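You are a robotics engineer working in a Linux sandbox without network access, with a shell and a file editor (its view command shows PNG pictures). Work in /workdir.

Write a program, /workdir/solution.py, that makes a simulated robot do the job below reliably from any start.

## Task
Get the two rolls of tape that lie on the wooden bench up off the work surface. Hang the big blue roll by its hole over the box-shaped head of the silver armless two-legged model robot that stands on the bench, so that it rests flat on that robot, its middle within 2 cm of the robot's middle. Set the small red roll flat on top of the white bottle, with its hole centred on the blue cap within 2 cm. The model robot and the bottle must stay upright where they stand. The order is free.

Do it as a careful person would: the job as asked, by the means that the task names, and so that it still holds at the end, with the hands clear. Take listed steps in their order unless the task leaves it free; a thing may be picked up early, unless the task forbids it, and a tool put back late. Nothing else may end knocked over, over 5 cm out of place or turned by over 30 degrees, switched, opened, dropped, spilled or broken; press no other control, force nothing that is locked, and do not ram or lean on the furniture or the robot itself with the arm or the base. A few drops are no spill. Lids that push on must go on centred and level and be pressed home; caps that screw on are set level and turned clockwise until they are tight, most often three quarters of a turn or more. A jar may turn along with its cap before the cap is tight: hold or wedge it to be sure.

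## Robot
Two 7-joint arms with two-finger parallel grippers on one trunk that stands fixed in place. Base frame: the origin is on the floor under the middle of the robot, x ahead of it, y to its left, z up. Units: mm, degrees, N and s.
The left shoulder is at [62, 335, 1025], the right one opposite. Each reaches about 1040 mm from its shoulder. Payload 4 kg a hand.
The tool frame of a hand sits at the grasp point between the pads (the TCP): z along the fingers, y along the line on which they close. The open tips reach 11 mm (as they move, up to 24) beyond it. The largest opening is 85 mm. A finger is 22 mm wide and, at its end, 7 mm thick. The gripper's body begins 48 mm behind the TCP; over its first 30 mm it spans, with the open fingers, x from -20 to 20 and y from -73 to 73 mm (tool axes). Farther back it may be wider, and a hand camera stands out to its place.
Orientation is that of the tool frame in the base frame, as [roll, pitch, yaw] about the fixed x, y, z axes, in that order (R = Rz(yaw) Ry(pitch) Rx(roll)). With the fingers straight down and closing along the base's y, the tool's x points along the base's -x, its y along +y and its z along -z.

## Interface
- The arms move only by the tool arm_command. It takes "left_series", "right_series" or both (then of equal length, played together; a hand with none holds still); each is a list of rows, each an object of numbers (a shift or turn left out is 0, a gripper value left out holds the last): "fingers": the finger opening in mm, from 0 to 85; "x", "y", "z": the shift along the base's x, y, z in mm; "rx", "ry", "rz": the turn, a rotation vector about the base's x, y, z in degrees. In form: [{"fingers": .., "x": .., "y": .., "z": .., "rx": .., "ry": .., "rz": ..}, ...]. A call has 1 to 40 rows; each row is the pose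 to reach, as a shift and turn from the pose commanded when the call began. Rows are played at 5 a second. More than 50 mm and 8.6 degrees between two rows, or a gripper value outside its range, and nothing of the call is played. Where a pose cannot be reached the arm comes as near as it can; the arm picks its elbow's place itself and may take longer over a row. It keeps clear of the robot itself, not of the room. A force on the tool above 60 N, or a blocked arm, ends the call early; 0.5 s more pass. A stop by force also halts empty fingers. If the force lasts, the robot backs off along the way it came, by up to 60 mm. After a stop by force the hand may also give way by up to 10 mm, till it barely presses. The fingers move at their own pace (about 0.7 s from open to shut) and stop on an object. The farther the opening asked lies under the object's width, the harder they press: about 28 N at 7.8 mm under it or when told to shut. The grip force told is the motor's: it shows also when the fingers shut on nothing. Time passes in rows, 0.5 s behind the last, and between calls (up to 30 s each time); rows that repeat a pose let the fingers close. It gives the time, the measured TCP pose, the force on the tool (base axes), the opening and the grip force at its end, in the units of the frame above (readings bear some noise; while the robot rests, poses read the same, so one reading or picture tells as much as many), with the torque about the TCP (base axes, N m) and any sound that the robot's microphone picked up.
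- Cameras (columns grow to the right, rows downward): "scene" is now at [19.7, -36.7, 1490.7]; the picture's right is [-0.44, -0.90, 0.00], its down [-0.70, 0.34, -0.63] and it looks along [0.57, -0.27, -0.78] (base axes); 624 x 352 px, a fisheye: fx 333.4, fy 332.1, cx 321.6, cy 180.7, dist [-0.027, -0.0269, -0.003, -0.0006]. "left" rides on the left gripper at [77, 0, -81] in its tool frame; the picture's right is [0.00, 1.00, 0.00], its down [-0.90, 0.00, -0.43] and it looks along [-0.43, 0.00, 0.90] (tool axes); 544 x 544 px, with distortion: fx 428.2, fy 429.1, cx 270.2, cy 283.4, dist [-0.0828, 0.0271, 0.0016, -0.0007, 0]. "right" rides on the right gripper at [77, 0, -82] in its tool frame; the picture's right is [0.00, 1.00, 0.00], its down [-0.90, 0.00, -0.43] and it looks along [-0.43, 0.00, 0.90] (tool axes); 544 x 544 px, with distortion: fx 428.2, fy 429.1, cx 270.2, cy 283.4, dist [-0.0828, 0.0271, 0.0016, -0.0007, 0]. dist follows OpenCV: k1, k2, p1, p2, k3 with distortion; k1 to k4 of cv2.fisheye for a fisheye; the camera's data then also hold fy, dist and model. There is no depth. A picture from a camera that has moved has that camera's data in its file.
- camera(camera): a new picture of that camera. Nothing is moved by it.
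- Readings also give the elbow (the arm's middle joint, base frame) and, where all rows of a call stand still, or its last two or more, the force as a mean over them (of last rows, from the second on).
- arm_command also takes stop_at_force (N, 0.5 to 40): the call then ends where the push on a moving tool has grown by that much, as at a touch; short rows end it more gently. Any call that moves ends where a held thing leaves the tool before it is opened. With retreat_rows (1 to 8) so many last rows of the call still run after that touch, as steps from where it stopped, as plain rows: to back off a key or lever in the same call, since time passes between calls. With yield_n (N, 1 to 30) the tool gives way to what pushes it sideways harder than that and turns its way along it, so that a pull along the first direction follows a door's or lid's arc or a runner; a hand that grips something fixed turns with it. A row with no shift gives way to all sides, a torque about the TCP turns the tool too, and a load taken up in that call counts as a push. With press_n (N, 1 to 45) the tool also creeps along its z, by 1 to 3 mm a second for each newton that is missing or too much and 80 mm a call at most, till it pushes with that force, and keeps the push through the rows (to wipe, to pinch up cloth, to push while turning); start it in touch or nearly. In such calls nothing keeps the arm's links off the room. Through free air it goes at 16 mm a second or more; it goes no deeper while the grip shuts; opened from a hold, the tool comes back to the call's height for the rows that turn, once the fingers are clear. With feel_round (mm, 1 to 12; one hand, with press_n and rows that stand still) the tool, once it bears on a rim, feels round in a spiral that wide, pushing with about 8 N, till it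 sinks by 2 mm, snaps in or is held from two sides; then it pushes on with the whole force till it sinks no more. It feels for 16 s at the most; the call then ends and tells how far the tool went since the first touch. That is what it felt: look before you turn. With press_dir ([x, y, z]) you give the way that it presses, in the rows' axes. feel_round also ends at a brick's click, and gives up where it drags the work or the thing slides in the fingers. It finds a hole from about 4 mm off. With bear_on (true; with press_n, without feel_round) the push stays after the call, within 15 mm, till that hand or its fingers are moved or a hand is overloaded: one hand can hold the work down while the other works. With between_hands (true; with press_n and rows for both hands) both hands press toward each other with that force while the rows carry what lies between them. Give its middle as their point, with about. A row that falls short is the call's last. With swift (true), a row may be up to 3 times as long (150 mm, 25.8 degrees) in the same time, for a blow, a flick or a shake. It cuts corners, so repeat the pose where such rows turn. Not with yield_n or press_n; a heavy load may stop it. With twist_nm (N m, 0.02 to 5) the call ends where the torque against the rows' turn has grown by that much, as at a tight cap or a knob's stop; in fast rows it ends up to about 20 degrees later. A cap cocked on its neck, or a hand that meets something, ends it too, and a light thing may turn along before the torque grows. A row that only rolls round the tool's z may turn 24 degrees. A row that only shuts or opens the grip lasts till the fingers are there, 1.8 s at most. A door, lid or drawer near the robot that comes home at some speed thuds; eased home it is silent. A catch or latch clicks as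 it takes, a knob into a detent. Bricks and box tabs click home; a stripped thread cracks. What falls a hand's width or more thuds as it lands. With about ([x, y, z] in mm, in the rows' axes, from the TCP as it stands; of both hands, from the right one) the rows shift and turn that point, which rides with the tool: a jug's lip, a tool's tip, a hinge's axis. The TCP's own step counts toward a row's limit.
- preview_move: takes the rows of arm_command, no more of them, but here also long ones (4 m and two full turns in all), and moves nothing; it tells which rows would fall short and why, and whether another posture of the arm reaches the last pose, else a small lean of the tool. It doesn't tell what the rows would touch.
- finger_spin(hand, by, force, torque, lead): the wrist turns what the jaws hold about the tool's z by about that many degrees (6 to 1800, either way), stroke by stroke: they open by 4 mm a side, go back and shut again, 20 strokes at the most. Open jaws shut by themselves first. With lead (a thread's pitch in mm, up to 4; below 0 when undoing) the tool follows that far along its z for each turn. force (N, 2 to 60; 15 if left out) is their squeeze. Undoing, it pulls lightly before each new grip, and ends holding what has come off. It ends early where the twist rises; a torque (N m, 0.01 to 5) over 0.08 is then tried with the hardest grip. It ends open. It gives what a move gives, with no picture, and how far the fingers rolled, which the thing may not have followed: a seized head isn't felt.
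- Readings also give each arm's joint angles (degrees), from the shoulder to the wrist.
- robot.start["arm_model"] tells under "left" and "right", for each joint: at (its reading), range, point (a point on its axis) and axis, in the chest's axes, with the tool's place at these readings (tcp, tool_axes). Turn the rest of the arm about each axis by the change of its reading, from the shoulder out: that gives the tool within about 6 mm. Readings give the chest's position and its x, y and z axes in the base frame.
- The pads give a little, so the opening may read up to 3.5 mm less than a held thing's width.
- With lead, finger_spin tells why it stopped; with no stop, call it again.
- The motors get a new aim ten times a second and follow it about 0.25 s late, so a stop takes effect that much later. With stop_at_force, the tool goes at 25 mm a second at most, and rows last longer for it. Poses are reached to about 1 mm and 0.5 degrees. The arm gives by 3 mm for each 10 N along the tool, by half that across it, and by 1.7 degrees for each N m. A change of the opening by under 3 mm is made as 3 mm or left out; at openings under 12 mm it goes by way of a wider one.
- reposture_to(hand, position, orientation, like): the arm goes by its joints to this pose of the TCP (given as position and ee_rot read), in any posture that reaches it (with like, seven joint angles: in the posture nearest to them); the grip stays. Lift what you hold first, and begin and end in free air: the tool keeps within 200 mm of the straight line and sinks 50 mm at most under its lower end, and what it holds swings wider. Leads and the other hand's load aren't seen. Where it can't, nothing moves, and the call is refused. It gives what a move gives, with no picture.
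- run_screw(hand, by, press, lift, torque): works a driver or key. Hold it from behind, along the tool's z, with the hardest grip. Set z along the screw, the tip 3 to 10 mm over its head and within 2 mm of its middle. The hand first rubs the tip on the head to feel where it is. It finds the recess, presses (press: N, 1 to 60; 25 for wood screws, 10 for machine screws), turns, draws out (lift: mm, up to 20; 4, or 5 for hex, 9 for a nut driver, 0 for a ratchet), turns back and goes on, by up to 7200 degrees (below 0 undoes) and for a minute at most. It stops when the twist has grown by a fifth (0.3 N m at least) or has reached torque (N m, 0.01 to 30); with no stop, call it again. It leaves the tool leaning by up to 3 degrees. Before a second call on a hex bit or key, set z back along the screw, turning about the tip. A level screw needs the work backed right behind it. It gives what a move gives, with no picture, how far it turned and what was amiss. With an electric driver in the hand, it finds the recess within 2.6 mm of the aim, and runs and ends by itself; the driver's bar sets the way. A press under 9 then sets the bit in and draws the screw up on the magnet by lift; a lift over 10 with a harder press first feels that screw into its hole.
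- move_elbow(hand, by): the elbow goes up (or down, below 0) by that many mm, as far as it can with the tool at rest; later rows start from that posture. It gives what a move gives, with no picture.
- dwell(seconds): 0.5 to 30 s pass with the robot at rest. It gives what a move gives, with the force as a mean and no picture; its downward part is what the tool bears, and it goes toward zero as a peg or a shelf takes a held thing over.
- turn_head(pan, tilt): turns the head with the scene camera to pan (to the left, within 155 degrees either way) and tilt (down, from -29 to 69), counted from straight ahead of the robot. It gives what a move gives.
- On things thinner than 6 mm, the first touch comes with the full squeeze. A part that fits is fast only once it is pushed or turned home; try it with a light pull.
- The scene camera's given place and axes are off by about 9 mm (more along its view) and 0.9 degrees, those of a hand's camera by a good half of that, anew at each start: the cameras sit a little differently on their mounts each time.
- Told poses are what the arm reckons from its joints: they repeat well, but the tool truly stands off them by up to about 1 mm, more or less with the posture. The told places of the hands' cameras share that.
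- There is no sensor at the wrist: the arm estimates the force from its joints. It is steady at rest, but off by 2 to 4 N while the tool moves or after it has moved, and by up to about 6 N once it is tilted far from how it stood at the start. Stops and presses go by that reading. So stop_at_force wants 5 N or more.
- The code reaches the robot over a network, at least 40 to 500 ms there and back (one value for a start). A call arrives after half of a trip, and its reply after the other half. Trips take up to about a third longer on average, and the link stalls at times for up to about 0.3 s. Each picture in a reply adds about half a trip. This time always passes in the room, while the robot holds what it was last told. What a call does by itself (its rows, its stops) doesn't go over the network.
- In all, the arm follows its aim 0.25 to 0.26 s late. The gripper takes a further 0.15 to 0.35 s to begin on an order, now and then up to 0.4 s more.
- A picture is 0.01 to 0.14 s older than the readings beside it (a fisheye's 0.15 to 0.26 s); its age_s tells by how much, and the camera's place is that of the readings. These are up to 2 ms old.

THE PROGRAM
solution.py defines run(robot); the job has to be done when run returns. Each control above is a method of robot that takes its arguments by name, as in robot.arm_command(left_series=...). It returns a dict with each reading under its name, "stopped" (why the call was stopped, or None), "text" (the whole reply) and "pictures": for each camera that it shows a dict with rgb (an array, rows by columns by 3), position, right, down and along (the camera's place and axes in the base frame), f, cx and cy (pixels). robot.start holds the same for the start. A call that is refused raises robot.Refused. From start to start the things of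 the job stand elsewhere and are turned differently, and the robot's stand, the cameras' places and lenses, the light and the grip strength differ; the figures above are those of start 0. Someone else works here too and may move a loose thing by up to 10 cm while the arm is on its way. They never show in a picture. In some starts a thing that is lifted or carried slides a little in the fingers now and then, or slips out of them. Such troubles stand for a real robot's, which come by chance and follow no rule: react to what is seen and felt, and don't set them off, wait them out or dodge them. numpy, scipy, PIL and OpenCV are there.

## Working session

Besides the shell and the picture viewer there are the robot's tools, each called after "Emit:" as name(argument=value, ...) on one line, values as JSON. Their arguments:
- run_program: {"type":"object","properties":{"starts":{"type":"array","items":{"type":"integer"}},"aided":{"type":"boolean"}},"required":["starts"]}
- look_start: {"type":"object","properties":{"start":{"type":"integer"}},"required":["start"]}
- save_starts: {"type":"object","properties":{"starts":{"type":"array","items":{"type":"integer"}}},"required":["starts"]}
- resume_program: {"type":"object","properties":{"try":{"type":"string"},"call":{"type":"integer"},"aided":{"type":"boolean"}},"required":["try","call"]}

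Start 0 reads:
time: 0.0
left_position: [349.6, 138.4, 1198.2]
left_ee_rot: [179.9, -0.1, -180.0]
left_ft_force: [0.0, 0.0, 0.0]
left_moment: [0.0, 0.0, 0.0]
left_opening: 85.2
left_gripper_force: 0.0
left_joint angles: [27.1, 5.7, -7.2, 72.6, 0.8, 101.8, 145.9]
left_elbow: [99.2, 316.1, 1444.0]
right_position: [341.7, -157.1, 1198.2]
right_ee_rot: [-180.0, 0.0, -180.0]
right_ft_force: [0.0, 0.0, 0.0]
right_moment: [0.0, 0.0, 0.0]
right_opening: 85.2
right_gripper_force: 0.1
right_joint angles: [31.3, 3.1, 0.0, 75.4, 0.0, 101.5, 148.7]
right_elbow: [81.8, -322.9, 1445.2]
chest position: [-0.1, 0.2, 1024.8]
chest axes: [[1.0, -0.0002, 0.0], [0.0002, 1.0, 0.0], [0.0, 0.0, 1.0]]
head pan, tilt: [-25.9, 50.9]
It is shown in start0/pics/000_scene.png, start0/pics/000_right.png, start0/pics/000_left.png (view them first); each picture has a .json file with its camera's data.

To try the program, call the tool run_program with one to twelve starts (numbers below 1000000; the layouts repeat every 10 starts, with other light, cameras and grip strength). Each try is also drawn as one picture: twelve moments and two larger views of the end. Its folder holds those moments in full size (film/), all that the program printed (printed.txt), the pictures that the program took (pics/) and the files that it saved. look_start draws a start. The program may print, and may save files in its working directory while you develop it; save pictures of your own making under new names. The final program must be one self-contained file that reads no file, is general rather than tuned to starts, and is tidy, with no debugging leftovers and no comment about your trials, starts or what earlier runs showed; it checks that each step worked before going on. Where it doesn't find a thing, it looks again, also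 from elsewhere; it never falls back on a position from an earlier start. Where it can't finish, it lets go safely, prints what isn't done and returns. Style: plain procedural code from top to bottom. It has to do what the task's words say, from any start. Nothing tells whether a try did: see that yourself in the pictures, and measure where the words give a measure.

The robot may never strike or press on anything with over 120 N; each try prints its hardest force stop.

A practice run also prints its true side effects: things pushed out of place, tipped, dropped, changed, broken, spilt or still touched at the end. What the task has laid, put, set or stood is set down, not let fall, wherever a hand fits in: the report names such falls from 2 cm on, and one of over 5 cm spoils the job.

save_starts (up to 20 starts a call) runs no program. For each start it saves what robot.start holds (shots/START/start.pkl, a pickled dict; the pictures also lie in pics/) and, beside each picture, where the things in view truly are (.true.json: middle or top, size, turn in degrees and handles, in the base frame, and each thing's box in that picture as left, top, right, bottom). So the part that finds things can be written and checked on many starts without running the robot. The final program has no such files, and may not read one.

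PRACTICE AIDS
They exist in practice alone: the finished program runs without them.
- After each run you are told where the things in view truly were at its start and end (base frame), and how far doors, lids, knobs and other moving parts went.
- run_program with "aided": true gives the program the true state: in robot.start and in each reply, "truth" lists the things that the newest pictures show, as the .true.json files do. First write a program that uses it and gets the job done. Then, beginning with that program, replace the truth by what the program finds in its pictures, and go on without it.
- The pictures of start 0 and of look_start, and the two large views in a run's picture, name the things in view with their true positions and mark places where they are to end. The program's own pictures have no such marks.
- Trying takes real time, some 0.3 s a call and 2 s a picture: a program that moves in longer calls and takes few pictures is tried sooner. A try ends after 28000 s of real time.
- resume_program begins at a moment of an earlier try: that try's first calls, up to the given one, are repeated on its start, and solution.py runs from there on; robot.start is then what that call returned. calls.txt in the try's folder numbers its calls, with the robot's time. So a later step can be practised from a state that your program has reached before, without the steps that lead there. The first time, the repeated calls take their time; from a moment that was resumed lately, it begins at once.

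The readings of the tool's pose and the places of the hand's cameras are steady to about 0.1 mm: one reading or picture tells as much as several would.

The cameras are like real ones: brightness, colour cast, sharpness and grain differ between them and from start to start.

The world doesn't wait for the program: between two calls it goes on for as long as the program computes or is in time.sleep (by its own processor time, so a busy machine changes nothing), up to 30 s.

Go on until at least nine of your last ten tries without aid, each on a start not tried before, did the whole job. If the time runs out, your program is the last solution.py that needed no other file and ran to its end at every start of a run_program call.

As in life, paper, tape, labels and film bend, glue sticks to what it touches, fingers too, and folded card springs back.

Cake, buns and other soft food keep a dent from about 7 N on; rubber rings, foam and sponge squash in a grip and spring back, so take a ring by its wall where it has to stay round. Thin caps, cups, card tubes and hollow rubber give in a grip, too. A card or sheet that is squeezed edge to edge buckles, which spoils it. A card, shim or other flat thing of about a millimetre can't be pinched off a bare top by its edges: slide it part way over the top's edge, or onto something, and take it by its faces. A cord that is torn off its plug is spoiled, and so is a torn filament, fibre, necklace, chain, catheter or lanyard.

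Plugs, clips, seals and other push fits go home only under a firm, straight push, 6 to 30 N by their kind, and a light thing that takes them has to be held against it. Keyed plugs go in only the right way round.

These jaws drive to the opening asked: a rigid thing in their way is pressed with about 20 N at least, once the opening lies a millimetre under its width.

```bash
cd /workdir; ls -laR . | head -50; cat start0/pics/*.json; nproc; python3 -V; python3 -c "import cv2, scipy, numpy; print(cv2.__version__, scipy.__version__, numpy.__version__)"; pip list 2>/dev/null
```

```text
.:
total 16
drwxr-xr-x  4 agent agent 4096 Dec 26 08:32 .
drwxr-xr-x 22 root  root  4096 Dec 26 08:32 ..
drwxr-xr-x  2 agent agent 4096 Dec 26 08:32 pics
drwxr-xr-x  3 agent agent 4096 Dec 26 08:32 start0

./pics:
total 8
drwxr-xr-x 2 agent agent 4096 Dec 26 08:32 .
drwxr-xr-x 4 agent agent 4096 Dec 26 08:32 ..

./start0:
total 12
drwxr-xr-x 3 agent agent 4096 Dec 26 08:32 .
drwxr-xr-x 4 agent agent 4096 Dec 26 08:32 ..
drwxr-xr-x 2 agent agent 4096 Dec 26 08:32 pics

./start0/pics:
total 1172
drwxr-xr-x 2 agent agent   4096 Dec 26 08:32 .
drwxr-xr-x 3 agent agent   4096 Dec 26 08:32 ..
-rw-r--r-- 1 agent agent    273 Jan  1  1970 000_left.json
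-rw-r--r-- 1 agent agent 385065 Jan  1  1970 000_left.png
-rw-r--r-- 1 agent agent    274 Jan  1  1970 000_right.json
-rw-r--r-- 1 agent agent 440061 Jan  1  1970 000_right.png
-rw-r--r-- 1 agent agent    270 Jan  1  1970 000_scene.json
-rw-r--r-- 1 agent agent 347171 Jan  1  1970 000_scene.png
{"position": [274.2, 137.7, 1279.0], "right": [-0.0001, 1.0, 0.0007], "down": [0.9032, -0.0002, 0.4293], "along": [0.4293, 0.0007, -0.9032], "f": 428.2, "cx": 270.2, "cy": 283.4, "fy": 429.1, "dist": [-0.0828, 0.0271, 0.0016, -0.0007, 0], "model": "radial", "age_s": 0.032}{"position": [264.2, -157.9, 1279.7], "right": [0.0001, 1.0, -0.0008], "down": [0.9029, 0.0003, 0.4298], "along": [0.4298, -0.0008, -0.9029], "f": 428.2, "cx": 270.2, "cy": 283.4, "fy": 429.1, "dist": [-0.0828, 0.0271, 0.0016, -0.0007, 0], "model": "radial", "age_s": 0.042}{"position": [19.7, -36.7, 1490.7], "right": [-0.4364, -0.8998, 0.0], "down": [-0.6987, 0.3389, -0.63], "along": [0.5669, -0.2749, -0.7766], "f": 333.4, "cx": 321.6, "cy": 180.7, "fy": 332.1, "dist": [-0.027, -0.0269, -0.003, -0.0006], "model": "fisheye", "age_s": 0.19}2
Python 3.13.15
4.12.0 1.16.1 2.3.5
```

View /workdir/start0/pics/000_scene.png

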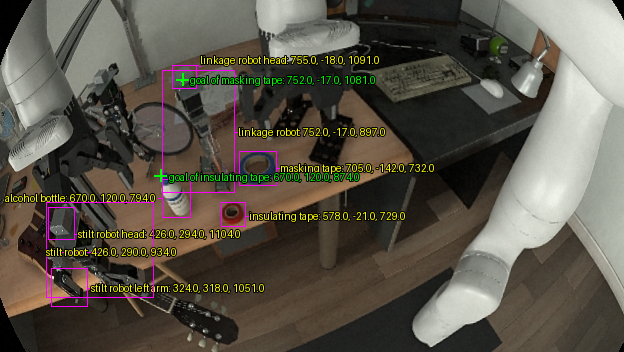

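View /workdir/start0/pics/000_right.png

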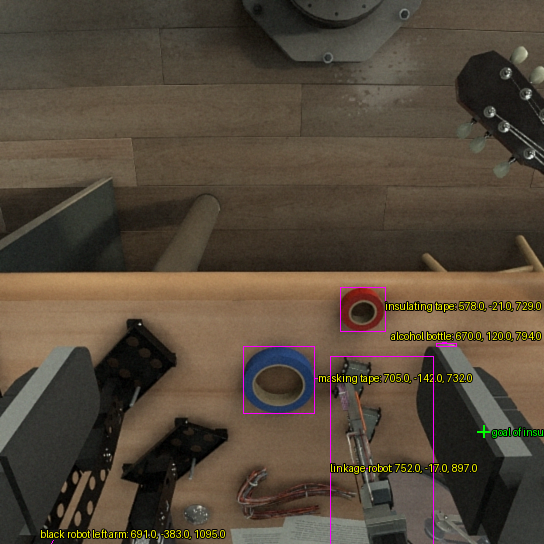

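View /workdir/start0/pics/000_left.png

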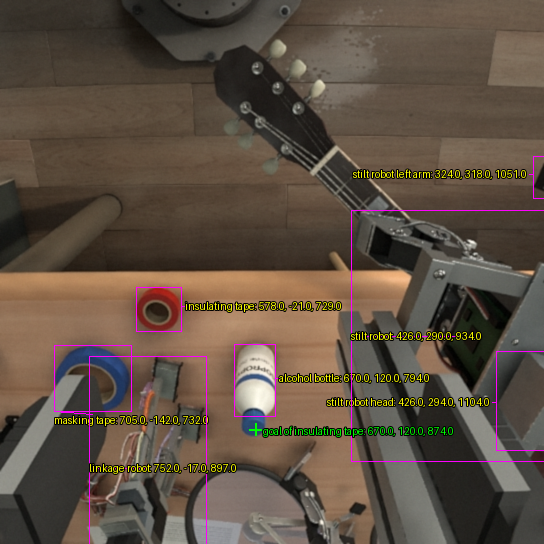

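Emit:
save_starts(starts=[0,1,2,3,4,5,6,7,8,9,10,11,12,13,14,15,16,17,18,19])

```text
shots/0: start.pkl, pics/000_scene.true.json, pics/000_right.true.json, pics/000_left.true.json
shots/1: start.pkl, pics/000_scene.true.json, pics/000_right.true.json, pics/000_left.true.json
shots/2: start.pkl, pics/000_scene.true.json, pics/000_right.true.json, pics/000_left.true.json
shots/3: start.pkl, pics/000_scene.true.json, pics/000_right.true.json, pics/000_left.true.json
shots/4: start.pkl, pics/000_scene.true.json, pics/000_right.true.json, pics/000_left.true.json
shots/5: start.pkl, pics/000_scene.true.json, pics/000_right.true.json, pics/000_left.true.json
shots/6: start.pkl, pics/000_scene.true.json, pics/000_right.true.json, pics/000_left.true.json
shots/7: start.pkl, pics/000_scene.true.json, pics/000_right.true.json, pics/000_left.true.json
shots/8: start.pkl, pics/000_scene.true.json, pics/000_right.true.json, pics/000_left.true.json
shots/9: start.pkl, pics/000_scene.true.json, pics/000_right.true.json, pics/000_left.true.json
shots/10: start.pkl, pics/000_scene.true.json, pics/000_right.true.json, pics/000_left.true.json
shots/11: start.pkl, pics/000_scene.true.json, pics/000_right.true.json, pics/000_left.true.json
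shots/12: start.pkl, pics/000_scene.true.json, pics/000_right.true.json, pics/000_left.true.json
shots/13: start.pkl, pics/000_scene.true.json, pics/000_right.true.json, pics/000_left.true.json
shots/14: start.pkl, pics/000_scene.true.json, pics/000_right.true.json, pics/000_left.true.json
shots/15: start.pkl, pics/000_scene.true.json, pics/000_right.true.json, pics/000_left.true.json
shots/16: start.pkl, pics/000_scene.true.json, pics/000_right.true.json, pics/000_left.true.json
shots/17: start.pkl, pics/000_scene.true.json, pics/000_right.true.json, pics/000_left.true.json
shots/18: start.pkl, pics/000_scene.true.json, pics/000_right.true.json, pics/000_left.true.json
shots/19: start.pkl, pics/000_scene.true.json, pics/000_right.true.json, pics/000_left.true.json
```

```bash
cd /workdir; ls -R shots/0; for c in scene right left; do echo $c; cat shots/0/pics/000_$c.true.json; echo; done; python3 -c "
import pickle
d=pickle.load(open('shots/0/start.pkl','rb'))
for k,v in d.items():
    if k=='pictures':
        for c,p in v.items(): print(c,{a:(b if a!='rgb' else b.shape) for a,b in p.items()})
    else: print(k,':',v)
"
```

```text
shots/0:
pics
start.pkl

shots/0/pics:
000_left.json
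000_left.png
000_left.true.json
000_right.json
000_right.png
000_right.true.json
000_scene.json
000_scene.png
000_scene.true.json
scene
{"time_s": 0.0, "things": [{"name": "masking tape", "centre": [705.0, -142.0, 732.0], "size": [112.0, 112.0, 25.0], "yaw": -91.0, "tilt": 0, "foot_top_z": [720.0, 745.0], "box": [239, 151, 276, 185]}, {"name": "linkage robot", "centre": [752.0, -17.0, 897.0], "size": [96.0, 163.0, 355.0], "yaw": 85.0, "tilt": 0, "foot_top_z": [720.0, 1075.0], "box": [162, 70, 234, 192]}, {"name": "insulating tape", "centre": [578.0, -21.0, 729.0], "size": [62.0, 62.0, 19.0], "yaw": -83.0, "tilt": 0, "foot_top_z": [720.0, 739.0], "box": [221, 202, 245, 226]}, {"name": "alcohol bottle", "centre": [670.0, 120.0, 794.0], "size": [56.0, 56.0, 148.0], "yaw": -90.0, "tilt": 0, "foot_top_z": [720.0, 868.0], "box": [162, 179, 190, 217]}, {"name": "stilt robot head", "centre": [426.0, 294.0, 1104.0], "handles": [[426.0, 294.0, 1105.0]], "moves": "turns", "axis": [0.0, 0.0, 1.0], "pivot": [426.0, 294.0, 1090.0], "now": -0.0, "shut_open": [-60.0, 60.0], "box": [48, 207, 74, 239]}, {"name": "stilt robot left arm", "centre": [324.0, 318.0, 1051.0], "handles": [[324.0, 319.0, 1030.0]], "moves": "turns", "axis": [0.98, -0.21, 0.0], "pivot": [324.0, 315.0, 1084.0], "now": -0.0, "shut_open": [0.0, 100.0], "box": [51, 268, 87, 306]}, {"name": "stilt robot", "centre": [426.0, 290.0, 934.0], "size": [107.0, 181.0, 325.0], "yaw": -90.0, "tilt": 0, "foot_top_z": [772.0, 1097.0], "box": [46, 202, 153, 297]}, {"name": "black robot left arm", "centre": [691.0, -383.0, 1095.0], "handles": [[691.0, -382.0, 1074.0]], "moves": "turns", "axis": [0.98, 0.17, 0.0], "pivot": [692.0, -385.0, 1128.0], "now": -0.0, "shut_open": [0.0, 100.0]}, {"name": "linkage robot head", "centre": [755.0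, -18.0, 1091.0], "handles": [[755.0, -17.0, 1092.0]], "moves": "turns", "axis": [0.0, 0.0, 1.0], "pivot": [755.0, -17.0, 1077.0], "now": 0.0, "shut_open": [-60.0, 60.0], "box": [172, 65, 196, 88]}]}
right
{"time_s": 0.0, "things": [{"name": "masking tape", "centre": [705.0, -142.0, 732.0], "size": [112.0, 112.0, 25.0], "yaw": -91.0, "tilt": 0, "foot_top_z": [720.0, 745.0], "box": [243, 346, 314, 413]}, {"name": "linkage robot", "centre": [752.0, -17.0, 897.0], "size": [96.0, 163.0, 355.0], "yaw": 85.0, "tilt": 0, "foot_top_z": [720.0, 1075.0], "box": [330, 356, 433, 575]}, {"name": "insulating tape", "centre": [578.0, -21.0, 729.0], "size": [62.0, 62.0, 19.0], "yaw": -83.0, "tilt": 0, "foot_top_z": [720.0, 739.0], "box": [340, 287, 385, 331]}, {"name": "alcohol bottle", "centre": [670.0, 120.0, 794.0], "size": [56.0, 56.0, 148.0], "yaw": -90.0, "tilt": 0, "foot_top_z": [720.0, 868.0], "box": [436, 343, 456, 346]}, {"name": "stilt robot head", "centre": [426.0, 294.0, 1104.0], "handles": [[426.0, 294.0, 1105.0]], "moves": "turns", "axis": [0.0, 0.0, 1.0], "pivot": [426.0, 294.0, 1090.0], "now": -0.0, "shut_open": [-60.0, 60.0]}, {"name": "stilt robot left arm", "centre": [324.0, 318.0, 1051.0], "handles": [[324.0, 319.0, 1030.0]], "moves": "turns", "axis": [0.98, -0.21, 0.0], "pivot": [324.0, 315.0, 1084.0], "now": -0.0, "shut_open": [0.0, 100.0]}, {"name": "stilt robot", "centre": [426.0, 290.0, 934.0], "size": [107.0, 181.0, 325.0], "yaw": -90.0, "tilt": 0, "foot_top_z": [772.0, 1097.0]}, {"name": "black robot left arm", "centre": [691.0, -383.0, 1095.0], "handles": [[691.0, -382.0, 1074.0]], "moves": "turns", "axis": [0.98, 0.17, 0.0], "pivot": [692.0, -385.0, 1128.0], "now": -0.0, "shut_open": [0.0, 100.0], "box": [40, 558, 66, 572]}, {"name": "linkage robot head", "centre":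 [755.0, -18.0, 1091.0], "handles": [[755.0, -17.0, 1092.0]], "moves": "turns", "axis": [0.0, 0.0, 1.0], "pivot": [755.0, -17.0, 1077.0], "now": 0.0, "shut_open": [-60.0, 60.0]}]}
left
{"time_s": 0.0, "things": [{"name": "masking tape", "centre": [705.0, -142.0, 732.0], "size": [112.0, 112.0, 25.0], "yaw": -91.0, "tilt": 0, "foot_top_z": [720.0, 745.0], "box": [54, 345, 131, 411]}, {"name": "linkage robot", "centre": [752.0, -17.0, 897.0], "size": [96.0, 163.0, 355.0], "yaw": 85.0, "tilt": 0, "foot_top_z": [720.0, 1075.0], "box": [89, 356, 206, 575]}, {"name": "insulating tape", "centre": [578.0, -21.0, 729.0], "size": [62.0, 62.0, 19.0], "yaw": -83.0, "tilt": 0, "foot_top_z": [720.0, 739.0], "box": [136, 287, 181, 331]}, {"name": "alcohol bottle", "centre": [670.0, 120.0, 794.0], "size": [56.0, 56.0, 148.0], "yaw": -90.0, "tilt": 0, "foot_top_z": [720.0, 868.0], "box": [234, 344, 275, 416]}, {"name": "stilt robot head", "centre": [426.0, 294.0, 1104.0], "handles": [[426.0, 294.0, 1105.0]], "moves": "turns", "axis": [0.0, 0.0, 1.0], "pivot": [426.0, 294.0, 1090.0], "now": -0.0, "shut_open": [-60.0, 60.0], "box": [496, 351, 560, 450]}, {"name": "stilt robot left arm", "centre": [324.0, 318.0, 1051.0], "handles": [[324.0, 319.0, 1030.0]], "moves": "turns", "axis": [0.98, -0.21, 0.0], "pivot": [324.0, 315.0, 1084.0], "now": -0.0, "shut_open": [0.0, 100.0], "box": [533, 156, 559, 198]}, {"name": "stilt robot", "centre": [426.0, 290.0, 934.0], "size": [107.0, 181.0, 325.0], "yaw": -90.0, "tilt": 0, "foot_top_z": [772.0, 1097.0], "box": [351, 210, 560, 461]}, {"name": "black robot left arm", "centre": [691.0, -383.0, 1095.0], "handles": [[691.0, -382.0, 1074.0]], "moves": "turns", "axis": [0.98, 0.17, 0.0], "pivot": [692.0, -385.0, 1128.0], "now": -0.0, "shut_open": [0.0, 100.0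]}, {"name": "linkage robot head", "centre": [755.0, -18.0, 1091.0], "handles": [[755.0, -17.0, 1092.0]], "moves": "turns", "axis": [0.0, 0.0, 1.0], "pivot": [755.0, -17.0, 1077.0], "now": 0.0, "shut_open": [-60.0, 60.0]}]}
stopped : None
text : time: 0.0
left_position: [349.6, 138.4, 1198.2]
left_ee_rot: [179.9, -0.1, -180.0]
left_ft_force: [0.0, 0.0, 0.0]
left_moment: [0.0, 0.0, 0.0]
left_opening: 85.2
left_gripper_force: 0.0
left_joint angles: [27.1, 5.7, -7.2, 72.6, 0.8, 101.8, 145.9]
left_elbow: [99.2, 316.1, 1444.0]
right_position: [341.7, -157.1, 1198.2]
right_ee_rot: [-180.0, 0.0, -180.0]
right_ft_force: [0.0, 0.0, 0.0]
right_moment: [0.0, 0.0, 0.0]
right_opening: 85.2
right_gripper_force: 0.1
right_joint angles: [31.3, 3.1, 0.0, 75.4, 0.0, 101.5, 148.7]
right_elbow: [81.8, -322.9, 1445.2]
chest position: [-0.1, 0.2, 1024.8]
chest axes: [[1.0, -0.0002, 0.0], [0.0002, 1.0, 0.0], [0.0, 0.0, 1.0]]
head pan, tilt: [-25.9, 50.9]
time : 0.0
left_position : [349.6, 138.4, 1198.2]
left_ee_rot : [179.9, -0.1, -180.0]
left_ft_force : [0.0, 0.0, 0.0]
left_moment : [0.0, 0.0, 0.0]
left_opening : 85.2
left_gripper_force : 0.0
left_joint angles : [27.1, 5.7, -7.2, 72.6, 0.8, 101.8, 145.9]
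left_elbow : [99.2, 316.1, 1444.0]
right_position : [341.7, -157.1, 1198.2]
right_ee_rot : [-180.0, 0.0, -180.0]
right_ft_force : [0.0, 0.0, 0.0]
right_moment : [0.0, 0.0, 0.0]
right_opening : 85.2
right_gripper_force : 0.1
right_joint angles : [31.3, 3.1, 0.0, 75.4, 0.0, 101.5, 148.7]
right_elbow : [81.8, -322.9, 1445.2]
chest position : [-0.1, 0.2, 1024.8]
chest axes : [[1.0, -0.0002, 0.0], [0.0002, 1.0, 0.0], [0.0, 0.0, 1.0]]
head pan, tilt : [-25.9, 50.9]
scene {'position': array([  19.7,  -36.7, 1490.7]), 'right': array([-0.4364, -0.8998,  0.    ]), 'down': array([-0.6987,  0.3389, -0.63  ]), 'along': array([ 0.5669, -0.2749, -0.7766]), 'f': 333.4, 'cx': 321.6, 'cy': 180.7, 'fy': 332.1, 'dist': array([-0.027 , -0.0269, -0.003 , -0.0006]), 'model': 'fisheye', 'age_s': 0.19, 'rgb': (352, 624, 3)}
right {'position': array([ 264.2, -157.9, 1279.7]), 'right': array([ 1.e-04,  1.e+00, -8.e-04]), 'down': array([9.029e-01, 3.000e-04, 4.298e-01]), 'along': array([ 4.298e-01, -8.000e-04, -9.029e-01]), 'f': 428.2, 'cx': 270.2, 'cy': 283.4, 'fy': 429.1, 'dist': array([-0.0828,  0.0271,  0.0016, -0.0007,  0.    ]), 'model': 'radial', 'age_s': 0.042, 'rgb': (544, 544, 3)}
left {'position': array([ 274.2,  137.7, 1279. ]), 'right': array([-1.e-04,  1.e+00,  7.e-04]), 'down': array([ 9.032e-01, -2.000e-04,  4.293e-01]), 'along': array([ 4.293e-01,  7.000e-04, -9.032e-01]), 'f': 428.2, 'cx': 270.2, 'cy': 283.4, 'fy': 429.1, 'dist': array([-0.0828,  0.0271,  0.0016, -0.0007,  0.    ]), 'model': 'radial', 'age_s': 0.032, 'rgb': (544, 544, 3)}
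arm_model : {'left': {'at': [27.13, 5.7, -7.18, 72.6, 0.77, 101.84, 145.88], 'range': [[-175.0, 175.0], [-126.0, 126.0], [-175.0, 175.0], [2.0, 145.0], [-175.0, 175.0], [-117.0, 117.0], [-175.0, 175.0]], 'point': [[60.0, 330.0, -128.4], [62.5, 334.8, 0.0], [84.0, 330.9, 209.3], [99.0, 316.1, 418.8], [264.3, 196.4, 461.3], [350.1, 138.1, 482.8], [349.8, 138.2, 315.4]], 'axis': [[0.0, 0.0, -1.0], [0.456, 0.89, 0.0], [0.0884, -0.0453, 0.9951], [0.5631, 0.8263, -0.0124], [0.8105, -0.5492, 0.2036], [0.5609, 0.8279, 0.0007], [-0.0009, 0.0014, -1.0]], 'slides': [False, False, False, False, False, False, False], 'tcp': [349.7, 138.4, 173.3], 'tool_axes': [[-1.0, 0.0, 0.0009], [0.0, 1.0, 0.0014], [-0.0009, 0.0014, -1.0]]}, 'right': {'at': [31.29, 3.09, -0.02, 75.39, 0.0, 101.54, 148.69], 'range': [[-175.0, 175.0], [-126.0, 126.0], [-175.0, 175.0], [2.0, 145.0], [-175.0, 175.0], [-117.0, 117.0], [-175.0, 175.0]], 'point': [[60.0, -330.0, -128.4], [62.8, -334.6, 0.0], [75.8, -334.2, 210.1], [82.2, -322.8, 420.1], [253.3, -211.2, 461.8], [341.9, -157.2, 482.9], [341.8, -157.0, 315.5]], 'axis': [[0.0, 0.0, 1.0], [-0.5194, 0.8546, 0.0], [-0.046, -0.028, -0.9986], [-0.5197, 0.8544, 0.0], [-0.8371, -0.5092, -0.1997], [-0.5197, 0.8543, 0.0001], [0.0003, 0.0002, 1.0]], 'slides': [False, False, False, False, False, False, False], 'tcp': [341.7, -157.0, 173.4], 'tool_axes': [[-1.0, 0.0, 0.0003], [0.0, 1.0, -0.0001], [-0.0003, -0.0002, -1.0]]}}
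```

```bash
cd /workdir; python3 -c "
import json,pickle
for s in range(20):
    T={}
    for c in ['scene','right','left']:
        for t in json.load(open(f'shots/{s}/pics/000_{c}.true.json'))['things']:
            T[t['name']]=t
    d=pickle.load(open(f'shots/{s}/start.pkl','rb'))
    print('start',s,d['left_position'],d['left_ee_rot'],d['right_position'],d['right_ee_rot'],d['head pan, tilt'],d['chest position'])
    for n,t in sorted(T.items()):
        if 'arm' in n and s>9: continue
        print('    ',n,t['centre'],t.get('size'),t.get('yaw'),t.get('foot_top_z'),t.get('now'))
"
cat > montage.py <<'E'
import sys,cv2,numpy as np
def montage(files,out,cols,scale=1):
    ims=[cv2.imread(f) for f in files]
    ims=[cv2.resize(i,None,fx=scale,fy=scale,interpolation=cv2.INTER_AREA if scale<1 else cv2.INTER_CUBIC) for i in ims]
    h=max(i.shape[0] for i in ims);w=max(i.shape[1] for i in ims)
    rows=(len(ims)+cols-1)//cols
    M=np.zeros((rows*h,cols*w,3),np.uint8)
    for k,i in enumerate(ims):
        M[k//cols*h:k//cols*h+i.shape[0],k%cols*w:k%cols*w+i.shape[1]]=i
    cv2.imwrite(out,M)
if __name__=='__main__':
    montage(sys.argv[4:],sys.argv[1],int(sys.argv[2]),float(sys.argv[3]))
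E
mkdir -p v; python3 montage.py v/scene.png 3 1 shots/{0..9}/pics/000_scene.png;python3 montage.py v/right.png 4 0.85 shots/{0..11}/pics/000_right.png;python3 montage.py v/left.png 4 0.85 shots/{0..11}/pics/000_left.png
```

```text
start 0 [349.6, 138.4, 1198.2] [179.9, -0.1, -180.0] [341.7, -157.1, 1198.2] [-180.0, 0.0, -180.0] [-25.9, 50.9] [-0.1, 0.2, 1024.8]
     alcohol bottle [670.0, 120.0, 794.0] [56.0, 56.0, 148.0] -90.0 [720.0, 868.0] None
     black robot left arm [691.0, -383.0, 1095.0] None None None -0.0
     insulating tape [578.0, -21.0, 729.0] [62.0, 62.0, 19.0] -83.0 [720.0, 739.0] None
     linkage robot [752.0, -17.0, 897.0] [96.0, 163.0, 355.0] 85.0 [720.0, 1075.0] None
     linkage robot head [755.0, -18.0, 1091.0] None None None 0.0
     masking tape [705.0, -142.0, 732.0] [112.0, 112.0, 25.0] -91.0 [720.0, 745.0] None
     stilt robot [426.0, 290.0, 934.0] [107.0, 181.0, 325.0] -90.0 [772.0, 1097.0] None
     stilt robot head [426.0, 294.0, 1104.0] None None None -0.0
     stilt robot left arm [324.0, 318.0, 1051.0] None None None -0.0
start 1 [338.6, 163.4, 1198.3] [-180.0, 0.0, 179.9] [349.7, -139.2, 1198.3] [-180.0, 0.0, 179.9] [8.7, 37.8] [0.0, -0.2, 1024.9]
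     alcohol bottle [670.0, 170.0, 794.0] [56.0, 56.0, 148.0] -90.0 [720.0, 868.0] None
     black robot left arm [691.0, -333.0, 1095.0] None None None -0.0
     insulating tape [594.0, 62.0, 729.0] [62.0, 62.0, 19.0] 38.0 [720.0, 739.0] None
     linkage robot [777.0, 3.0, 897.0] [96.0, 163.0, 355.0] 175.0 [720.0, 1075.0] None
     masking tape [638.0, -80.0, 732.0] [112.0, 112.0, 25.0] 167.0 [720.0, 745.0] None
     stilt robot [426.0, 340.0, 934.0] [107.0, 181.0, 325.0] -90.0 [772.0, 1097.0] None
     stilt robot head [426.0, 344.0, 1104.0] None None None -0.0
     stilt robot left arm [324.0, 368.0, 1051.0] None None None -0.0
start 2 [336.9, 167.2, 1198.5] [-180.0, 0.0, 180.0] [347.8, -143.2, 1198.3] [180.0, 0.0, -180.0] [17.2, 32.7] [-0.2, 0.1, 1024.7]
     alcohol bottle [720.0, 120.0, 794.0] [56.0, 56.0, 148.0] -90.0 [720.0, 868.0] None
     insulating tape [714.0, -1.0, 729.0] [62.0, 62.0, 19.0] 104.0 [720.0, 739.0] None
     linkage robot [862.0, -51.0, 897.0] [96.0, 163.0, 355.0] 152.0 [720.0, 1075.0] None
     masking tape [700.0, -170.0, 732.0] [112.0, 112.0, 25.0] -90.0 [720.0, 745.0] None
     stilt robot [476.0, 290.0, 934.0] [107.0, 181.0, 325.0] -90.0 [772.0, 1097.0] None
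     stilt robot head [476.0, 294.0, 1104.0] None None None -0.0
     stilt robot left arm [374.0, 318.0, 1051.0] None None None -0.0
     stilt robot right arm [580.0, 275.0, 1051.0] None None None -0.0
start 3 [355.9, 122.6, 1198.2] [180.0, 0.0, -180.0] [327.3, -186.0, 1198.3] [-180.0, 0.0, 179.8] [4.8, 52.3] [0.1, -0.1, 1024.9]
     alcohol bottle [720.0, 120.0, 794.0] [56.0, 56.0, 148.0] -90.0 [720.0, 868.0] None
     insulating tape [715.0, 1.0, 729.0] [62.0, 62.0, 19.0] -104.0 [720.0, 739.0] None
     linkage robot [850.0, -54.0, 897.0] [96.0, 163.0, 355.0] 161.0 [720.0, 1075.0] None
     masking tape [684.0, -134.0, 732.0] [112.0, 112.0, 25.0] 123.0 [720.0, 745.0] None
     stilt robot [476.0, 290.0, 934.0] [107.0, 181.0, 325.0] -90.0 [772.0, 1097.0] None
     stilt robot head [476.0, 294.0, 1104.0] None None None -0.0
     stilt robot left arm [374.0, 318.0, 1051.0] None None None -0.0
start 4 [358.6, 113.7, 1197.3] [-180.0, 0.0, 179.9] [355.1, -123.8, 1197.6] [-180.0, 0.0, -179.9] [6.1, 21.3] [0.1, 0.0, 1024.8]
     alcohol bottle [720.0, 120.0, 794.0] [56.0, 56.0, 148.0] -90.0 [720.0, 868.0] None
     insulating tape [694.0, -11.0, 729.0] [62.0, 62.0, 19.0] 25.0 [720.0, 739.0] None
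     linkage robot [865.0, -32.0, 897.0] [96.0, 163.0, 355.0] -90.0 [720.0, 1075.0] None
     masking tape [675.0, -143.0, 732.0] [112.0, 112.0, 25.0] 8.0 [720.0, 745.0] None
     stilt robot [476.0, 290.0, 934.0] [107.0, 181.0, 325.0] -90.0 [772.0, 1097.0] None
     stilt robot head [476.0, 294.0, 1104.0] None None None -0.0
     stilt robot left arm [374.0, 318.0, 1051.0] None None None -0.0
start 5 [362.4, 99.0, 1197.5] [180.0, 0.0, 179.9] [351.3, -134.5, 1197.4] [-180.0, 0.0, 179.9] [2.1, 43.9] [0.0, -0.2, 1024.8]
     alcohol bottle [670.0, 120.0, 794.0] [56.0, 56.0, 148.0] -90.0 [720.0, 868.0] None
     black robot left arm [691.0, -383.0, 1095.0] None None None -0.0
     insulating tape [635.0, -42.0, 729.0] [62.0, 62.0, 19.0] -170.0 [720.0, 739.0] None
     linkage robot [815.0, -32.0, 897.0] [96.0, 163.0, 355.0] -90.0 [720.0, 1075.0] None
     masking tape [650.0, -170.0, 732.0] [112.0, 112.0, 25.0] -90.0 [720.0, 745.0] None
     stilt robot [426.0, 290.0, 934.0] [107.0, 181.0, 325.0] -90.0 [772.0, 1097.0] None
     stilt robot head [426.0, 294.0, 1104.0] None None None -0.0
     stilt robot left arm [324.0, 318.0, 1051.0] None None None -0.0
start 6 [346.5, 145.8, 1198.3] [-180.0, 0.0, 180.0] [350.2, -137.9, 1198.0] [-180.0, 0.0, 180.0] [-22.6, 29.5] [-0.0, 0.1, 1024.8]
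     alcohol bottle [585.0, 52.0, 794.0] [56.0, 56.0, 148.0] -42.0 [720.0, 868.0] None
     black robot left arm [691.0, -333.0, 1095.0] None None None -0.0
     insulating tape [684.0, 56.0, 729.0] [62.0, 62.0, 19.0] 137.0 [720.0, 739.0] None
     lid [585.0, 52.0, 863.0] [30.0, 30.0, 16.0] -42.0 [855.0, 871.0] None
     linkage robot [810.0, -23.0, 897.0] [96.0, 163.0, 355.0] -7.0 [720.0, 1075.0] None
     masking tape [650.0, -120.0, 732.0] [112.0, 112.0, 25.0] -90.0 [720.0, 745.0] None
     stilt robot [426.0, 340.0, 934.0] [107.0, 181.0, 325.0] -90.0 [772.0, 1097.0] None
     stilt robot head [426.0, 344.0, 1104.0] None None None -0.0
     stilt robot left arm [324.0, 368.0, 1051.0] None None None -0.0
start 7 [355.2, 123.5, 1235.4] [-180.0, 0.0, 180.0] [338.6, -164.0, 1221.7] [-179.9, 0.0, -180.0] [10.1, 20.6] [0.1, 0.2, 1024.9]
     alcohol bottle [720.0, 70.0, 794.0] [56.0, 56.0, 148.0] -90.0 [720.0, 868.0] None
     insulating tape [718.0, -49.0, 729.0] [62.0, 62.0, 19.0] 150.0 [720.0, 739.0] None
     linkage robot [842.0, -179.0, 897.0] [96.0, 163.0, 355.0] 109.0 [720.0, 1075.0] None
     masking tape [677.0, -182.0, 732.0] [112.0, 112.0, 25.0] -88.0 [720.0, 745.0] None
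     stilt robot [476.0, 240.0, 934.0] [107.0, 181.0, 325.0] -90.0 [772.0, 1097.0] None
     stilt robot head [476.0, 244.0, 1104.0] None None None -0.0
     stilt robot left arm [374.0, 268.0, 1051.0] None None None -0.0
     stilt robot right arm [580.0, 225.0, 1051.0] None None None -0.0
start 8 [350.8, 135.6, 1198.5] [-180.0, 0.0, -180.0] [333.0, -174.5, 1198.1] [-180.0, -0.1, 180.0] [-17.1, 30.4] [-0.1, -0.0, 1024.8]
     alcohol bottle [720.0, 120.0, 794.0] [56.0, 56.0, 148.0] -90.0 [720.0, 868.0] None
     insulating tape [638.0, -12.0, 729.0] [62.0, 62.0, 19.0] -51.0 [720.0, 739.0] None
     linkage robot [797.0, -31.0, 897.0] [96.0, 163.0, 355.0] -88.0 [720.0, 1075.0] None
     masking tape [700.0, -170.0, 732.0] [112.0, 112.0, 25.0] -90.0 [720.0, 745.0] None
     stilt robot [476.0, 290.0, 934.0] [107.0, 181.0, 325.0] -90.0 [772.0, 1097.0] None
     stilt robot head [476.0, 294.0, 1104.0] None None None -0.0
     stilt robot left arm [374.0, 318.0, 1051.0] None None None -0.0
     stilt robot right arm [580.0, 275.0, 1051.0] None None None -0.0
start 9 [348.3, 141.0, 1197.9] [179.9, -0.1, -180.0] [330.8, -179.6, 1198.3] [-180.0, 0.0, 179.9] [9.5, 49.8] [0.0, -0.0, 1024.8]
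     alcohol bottle [670.0, 120.0, 794.0] [56.0, 56.0, 148.0] -90.0 [720.0, 868.0] None
     insulating tape [598.0, 19.0, 729.0] [62.0, 62.0, 19.0] 123.0 [720.0, 739.0] None
     linkage robot [813.0, -78.0, 897.0] [96.0, 163.0, 355.0] -180.0 [720.0, 1075.0] None
     masking tape [630.0, -133.0, 732.0] [112.0, 112.0, 25.0] -37.0 [720.0, 745.0] None
     stilt robot [426.0, 290.0, 934.0] [107.0, 181.0, 325.0] -90.0 [772.0, 1097.0] None
     stilt robot head [426.0, 294.0, 1104.0] None None None -0.0
     stilt robot left arm [324.0, 318.0, 1051.0] None None None -0.0
start 10 [341.9, 156.9, 1198.4] [-180.0, 0.0, 180.0] [337.2, -166.8, 1220.1] [180.0, 0.0, -179.9] [3.2, 39.3] [-0.1, 0.1, 1024.9]
     alcohol bottle [670.0, 120.0, 794.0] [56.0, 56.0, 148.0] -90.0 [720.0, 868.0] None
     insulating tape [578.0, -21.0, 729.0] [62.0, 62.0, 19.0] -83.0 [720.0, 739.0] None
     linkage robot [752.0, -17.0, 897.0] [96.0, 163.0, 355.0] 85.0 [720.0, 1075.0] None
     masking tape [705.0, -142.0, 732.0] [112.0, 112.0, 25.0] -91.0 [720.0, 745.0] None
     stilt robot [426.0, 290.0, 934.0] [107.0, 181.0, 325.0] -90.0 [772.0, 1097.0] None
     stilt robot head [426.0, 294.0, 1104.0] None None None -0.0
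start 11 [352.0, 132.4, 1198.2] [-180.0, 0.0, -180.0] [340.1, -160.5, 1198.5] [180.0, 0.0, -180.0] [-1.1, 48.6] [0.0, 0.1, 1024.7]
     alcohol bottle [670.0, 170.0, 794.0] [56.0, 56.0, 148.0] -90.0 [720.0, 868.0] None
     insulating tape [594.0, 62.0, 729.0] [62.0, 62.0, 19.0] 38.0 [720.0, 739.0] None
     linkage robot [777.0, 3.0, 897.0] [96.0, 163.0, 355.0] 175.0 [720.0, 1075.0] None
     masking tape [638.0, -80.0, 732.0] [112.0, 112.0, 25.0] 167.0 [720.0, 745.0] None
     stilt robot [426.0, 340.0, 934.0] [107.0, 181.0, 325.0] -90.0 [772.0, 1097.0] None
     stilt robot head [426.0, 344.0, 1104.0] None None None -0.0
start 12 [345.1, 149.9, 1198.3] [180.0, 0.0, 180.0] [341.8, -156.3, 1198.6] [-180.0, 0.0, 180.0] [4.2, 38.6] [0.0, -0.1, 1024.8]
     alcohol bottle [720.0, 120.0, 794.0] [56.0, 56.0, 148.0] -90.0 [720.0, 868.0] None
     insulating tape [714.0, -1.0, 729.0] [62.0, 62.0, 19.0] 104.0 [720.0, 739.0] None
     linkage robot [862.0, -51.0, 897.0] [96.0, 163.0, 355.0] 152.0 [720.0, 1075.0] None
     masking tape [700.0, -170.0, 732.0] [112.0, 112.0, 25.0] -90.0 [720.0, 745.0] None
     stilt robot [476.0, 290.0, 934.0] [107.0, 181.0, 325.0] -90.0 [772.0, 1097.0] None
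     stilt robot head [476.0, 294.0, 1104.0] None None None -0.0
start 13 [346.1, 146.3, 1198.4] [-180.0, 0.0, 180.0] [354.9, -123.5, 1218.3] [-179.9, -0.1, -179.9] [-6.1, 44.6] [-0.0, 0.0, 1024.8]
     alcohol bottle [720.0, 120.0, 794.0] [56.0, 56.0, 148.0] -90.0 [720.0, 868.0] None
     insulating tape [715.0, 1.0, 729.0] [62.0, 62.0, 19.0] -104.0 [720.0, 739.0] None
     linkage robot [850.0, -54.0, 897.0] [96.0, 163.0, 355.0] 161.0 [720.0, 1075.0] None
     masking tape [684.0, -134.0, 732.0] [112.0, 112.0, 25.0] 123.0 [720.0, 745.0] None
     stilt robot [476.0, 290.0, 934.0] [107.0, 181.0, 325.0] -90.0 [772.0, 1097.0] None
     stilt robot head [476.0, 294.0, 1104.0] None None None -0.0
start 14 [359.3, 112.9, 1230.6] [-180.0, -0.1, -179.9] [330.5, -178.8, 1197.7] [179.9, 0.0, 179.9] [22.3, 25.6] [-0.1, -0.1, 1024.8]
     alcohol bottle [720.0, 120.0, 794.0] [56.0, 56.0, 148.0] -90.0 [720.0, 868.0] None
     insulating tape [694.0, -11.0, 729.0] [62.0, 62.0, 19.0] 25.0 [720.0, 739.0] None
     linkage robot [865.0, -32.0, 897.0] [96.0, 163.0, 355.0] -90.0 [720.0, 1075.0] None
     masking tape [675.0, -143.0, 732.0] [112.0, 112.0, 25.0] 8.0 [720.0, 745.0] None
     stilt robot [476.0, 290.0, 934.0] [107.0, 181.0, 325.0] -90.0 [772.0, 1097.0] None
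     stilt robot head [476.0, 294.0, 1104.0] None None None -0.0
start 15 [351.1, 134.2, 1198.0] [-179.9, 0.2, -180.0] [321.8, -194.7, 1197.5] [-179.9, 0.0, -180.0] [26.3, 34.7] [-0.0, -0.1, 1025.0]
     alcohol bottle [670.0, 120.0, 794.0] [56.0, 56.0, 148.0] -90.0 [720.0, 868.0] None
     insulating tape [635.0, -42.0, 729.0] [62.0, 62.0, 19.0] -170.0 [720.0, 739.0] None
     linkage robot [815.0, -32.0, 897.0] [96.0, 163.0, 355.0] -90.0 [720.0, 1075.0] None
     masking tape [650.0, -170.0, 732.0] [112.0, 112.0, 25.0] -90.0 [720.0, 745.0] None
     stilt robot [426.0, 290.0, 934.0] [107.0, 181.0, 325.0] -90.0 [772.0, 1097.0] None
     stilt robot head [426.0, 294.0, 1104.0] None None None -0.0
start 16 [357.9, 113.8, 1197.8] [179.9, 0.0, 179.9] [342.6, -156.1, 1198.3] [-180.0, 0.0, 179.9] [-0.4, 24.7] [0.0, 0.2, 1024.8]
     alcohol bottle [585.0, 52.0, 794.0] [56.0, 56.0, 148.0] -42.0 [720.0, 868.0] None
     insulating tape [684.0, 56.0, 729.0] [62.0, 62.0, 19.0] 137.0 [720.0, 739.0] None
     lid [585.0, 52.0, 863.0] [30.0, 30.0, 16.0] -42.0 [855.0, 871.0] None
     linkage robot [810.0, -23.0, 897.0] [96.0, 163.0, 355.0] -7.0 [720.0, 1075.0] None
     masking tape [650.0, -120.0, 732.0] [112.0, 112.0, 25.0] -90.0 [720.0, 745.0] None
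     stilt robot [426.0, 340.0, 934.0] [107.0, 181.0, 325.0] -90.0 [772.0, 1097.0] None
     stilt robot head [426.0, 344.0, 1104.0] None None None -0.0
start 17 [353.7, 128.6, 1226.6] [-179.9, 0.0, -179.9] [383.4, -253.2, 1198.4] [-180.0, 0.0, -180.0] [-18.9, 33.7] [-0.1, 0.0, 1024.9]
     alcohol bottle [720.0, 70.0, 794.0] [56.0, 56.0, 148.0] -90.0 [720.0, 868.0] None
     insulating tape [718.0, -49.0, 729.0] [62.0, 62.0, 19.0] 150.0 [720.0, 739.0] None
     linkage robot [842.0, -179.0, 897.0] [96.0, 163.0, 355.0] 109.0 [720.0, 1075.0] None
     masking tape [677.0, -182.0, 732.0] [112.0, 112.0, 25.0] -88.0 [720.0, 745.0] None
     stilt robot [476.0, 240.0, 934.0] [107.0, 181.0, 325.0] -90.0 [772.0, 1097.0] None
     stilt robot head [476.0, 244.0, 1104.0] None None None -0.0
start 18 [355.9, 122.2, 1197.9] [-180.0, 0.0, -180.0] [340.1, -160.4, 1198.4] [-180.0, 0.0, -180.0] [-12.9, 35.4] [0.1, 0.0, 1024.9]
     alcohol bottle [720.0, 120.0, 794.0] [56.0, 56.0, 148.0] -90.0 [720.0, 868.0] None
     insulating tape [638.0, -12.0, 729.0] [62.0, 62.0, 19.0] -51.0 [720.0, 739.0] None
     linkage robot [797.0, -31.0, 897.0] [96.0, 163.0, 355.0] -88.0 [720.0, 1075.0] None
     masking tape [700.0, -170.0, 732.0] [112.0, 112.0, 25.0] -90.0 [720.0, 745.0] None
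     stilt robot [476.0, 290.0, 934.0] [107.0, 181.0, 325.0] -90.0 [772.0, 1097.0] None
     stilt robot head [476.0, 294.0, 1104.0] None None None -0.0
start 19 [353.3, 130.7, 1198.7] [180.0, 0.0, 180.0] [345.5, -149.4, 1198.5] [179.9, 0.1, -180.0] [6.0, 38.2] [0.2, -0.0, 1024.9]
     alcohol bottle [670.0, 120.0, 794.0] [56.0, 56.0, 148.0] -90.0 [720.0, 868.0] None
     insulating tape [598.0, 19.0, 729.0] [62.0, 62.0, 19.0] 123.0 [720.0, 739.0] None
     linkage robot [813.0, -78.0, 897.0] [96.0, 163.0, 355.0] -180.0 [720.0, 1075.0] None
     masking tape [630.0, -133.0, 732.0] [112.0, 112.0, 25.0] -37.0 [720.0, 745.0] None
     stilt robot [426.0, 290.0, 934.0] [107.0, 181.0, 325.0] -90.0 [772.0, 1097.0] None
     stilt robot head [426.0, 294.0, 1104.0] None None None -0.0
```

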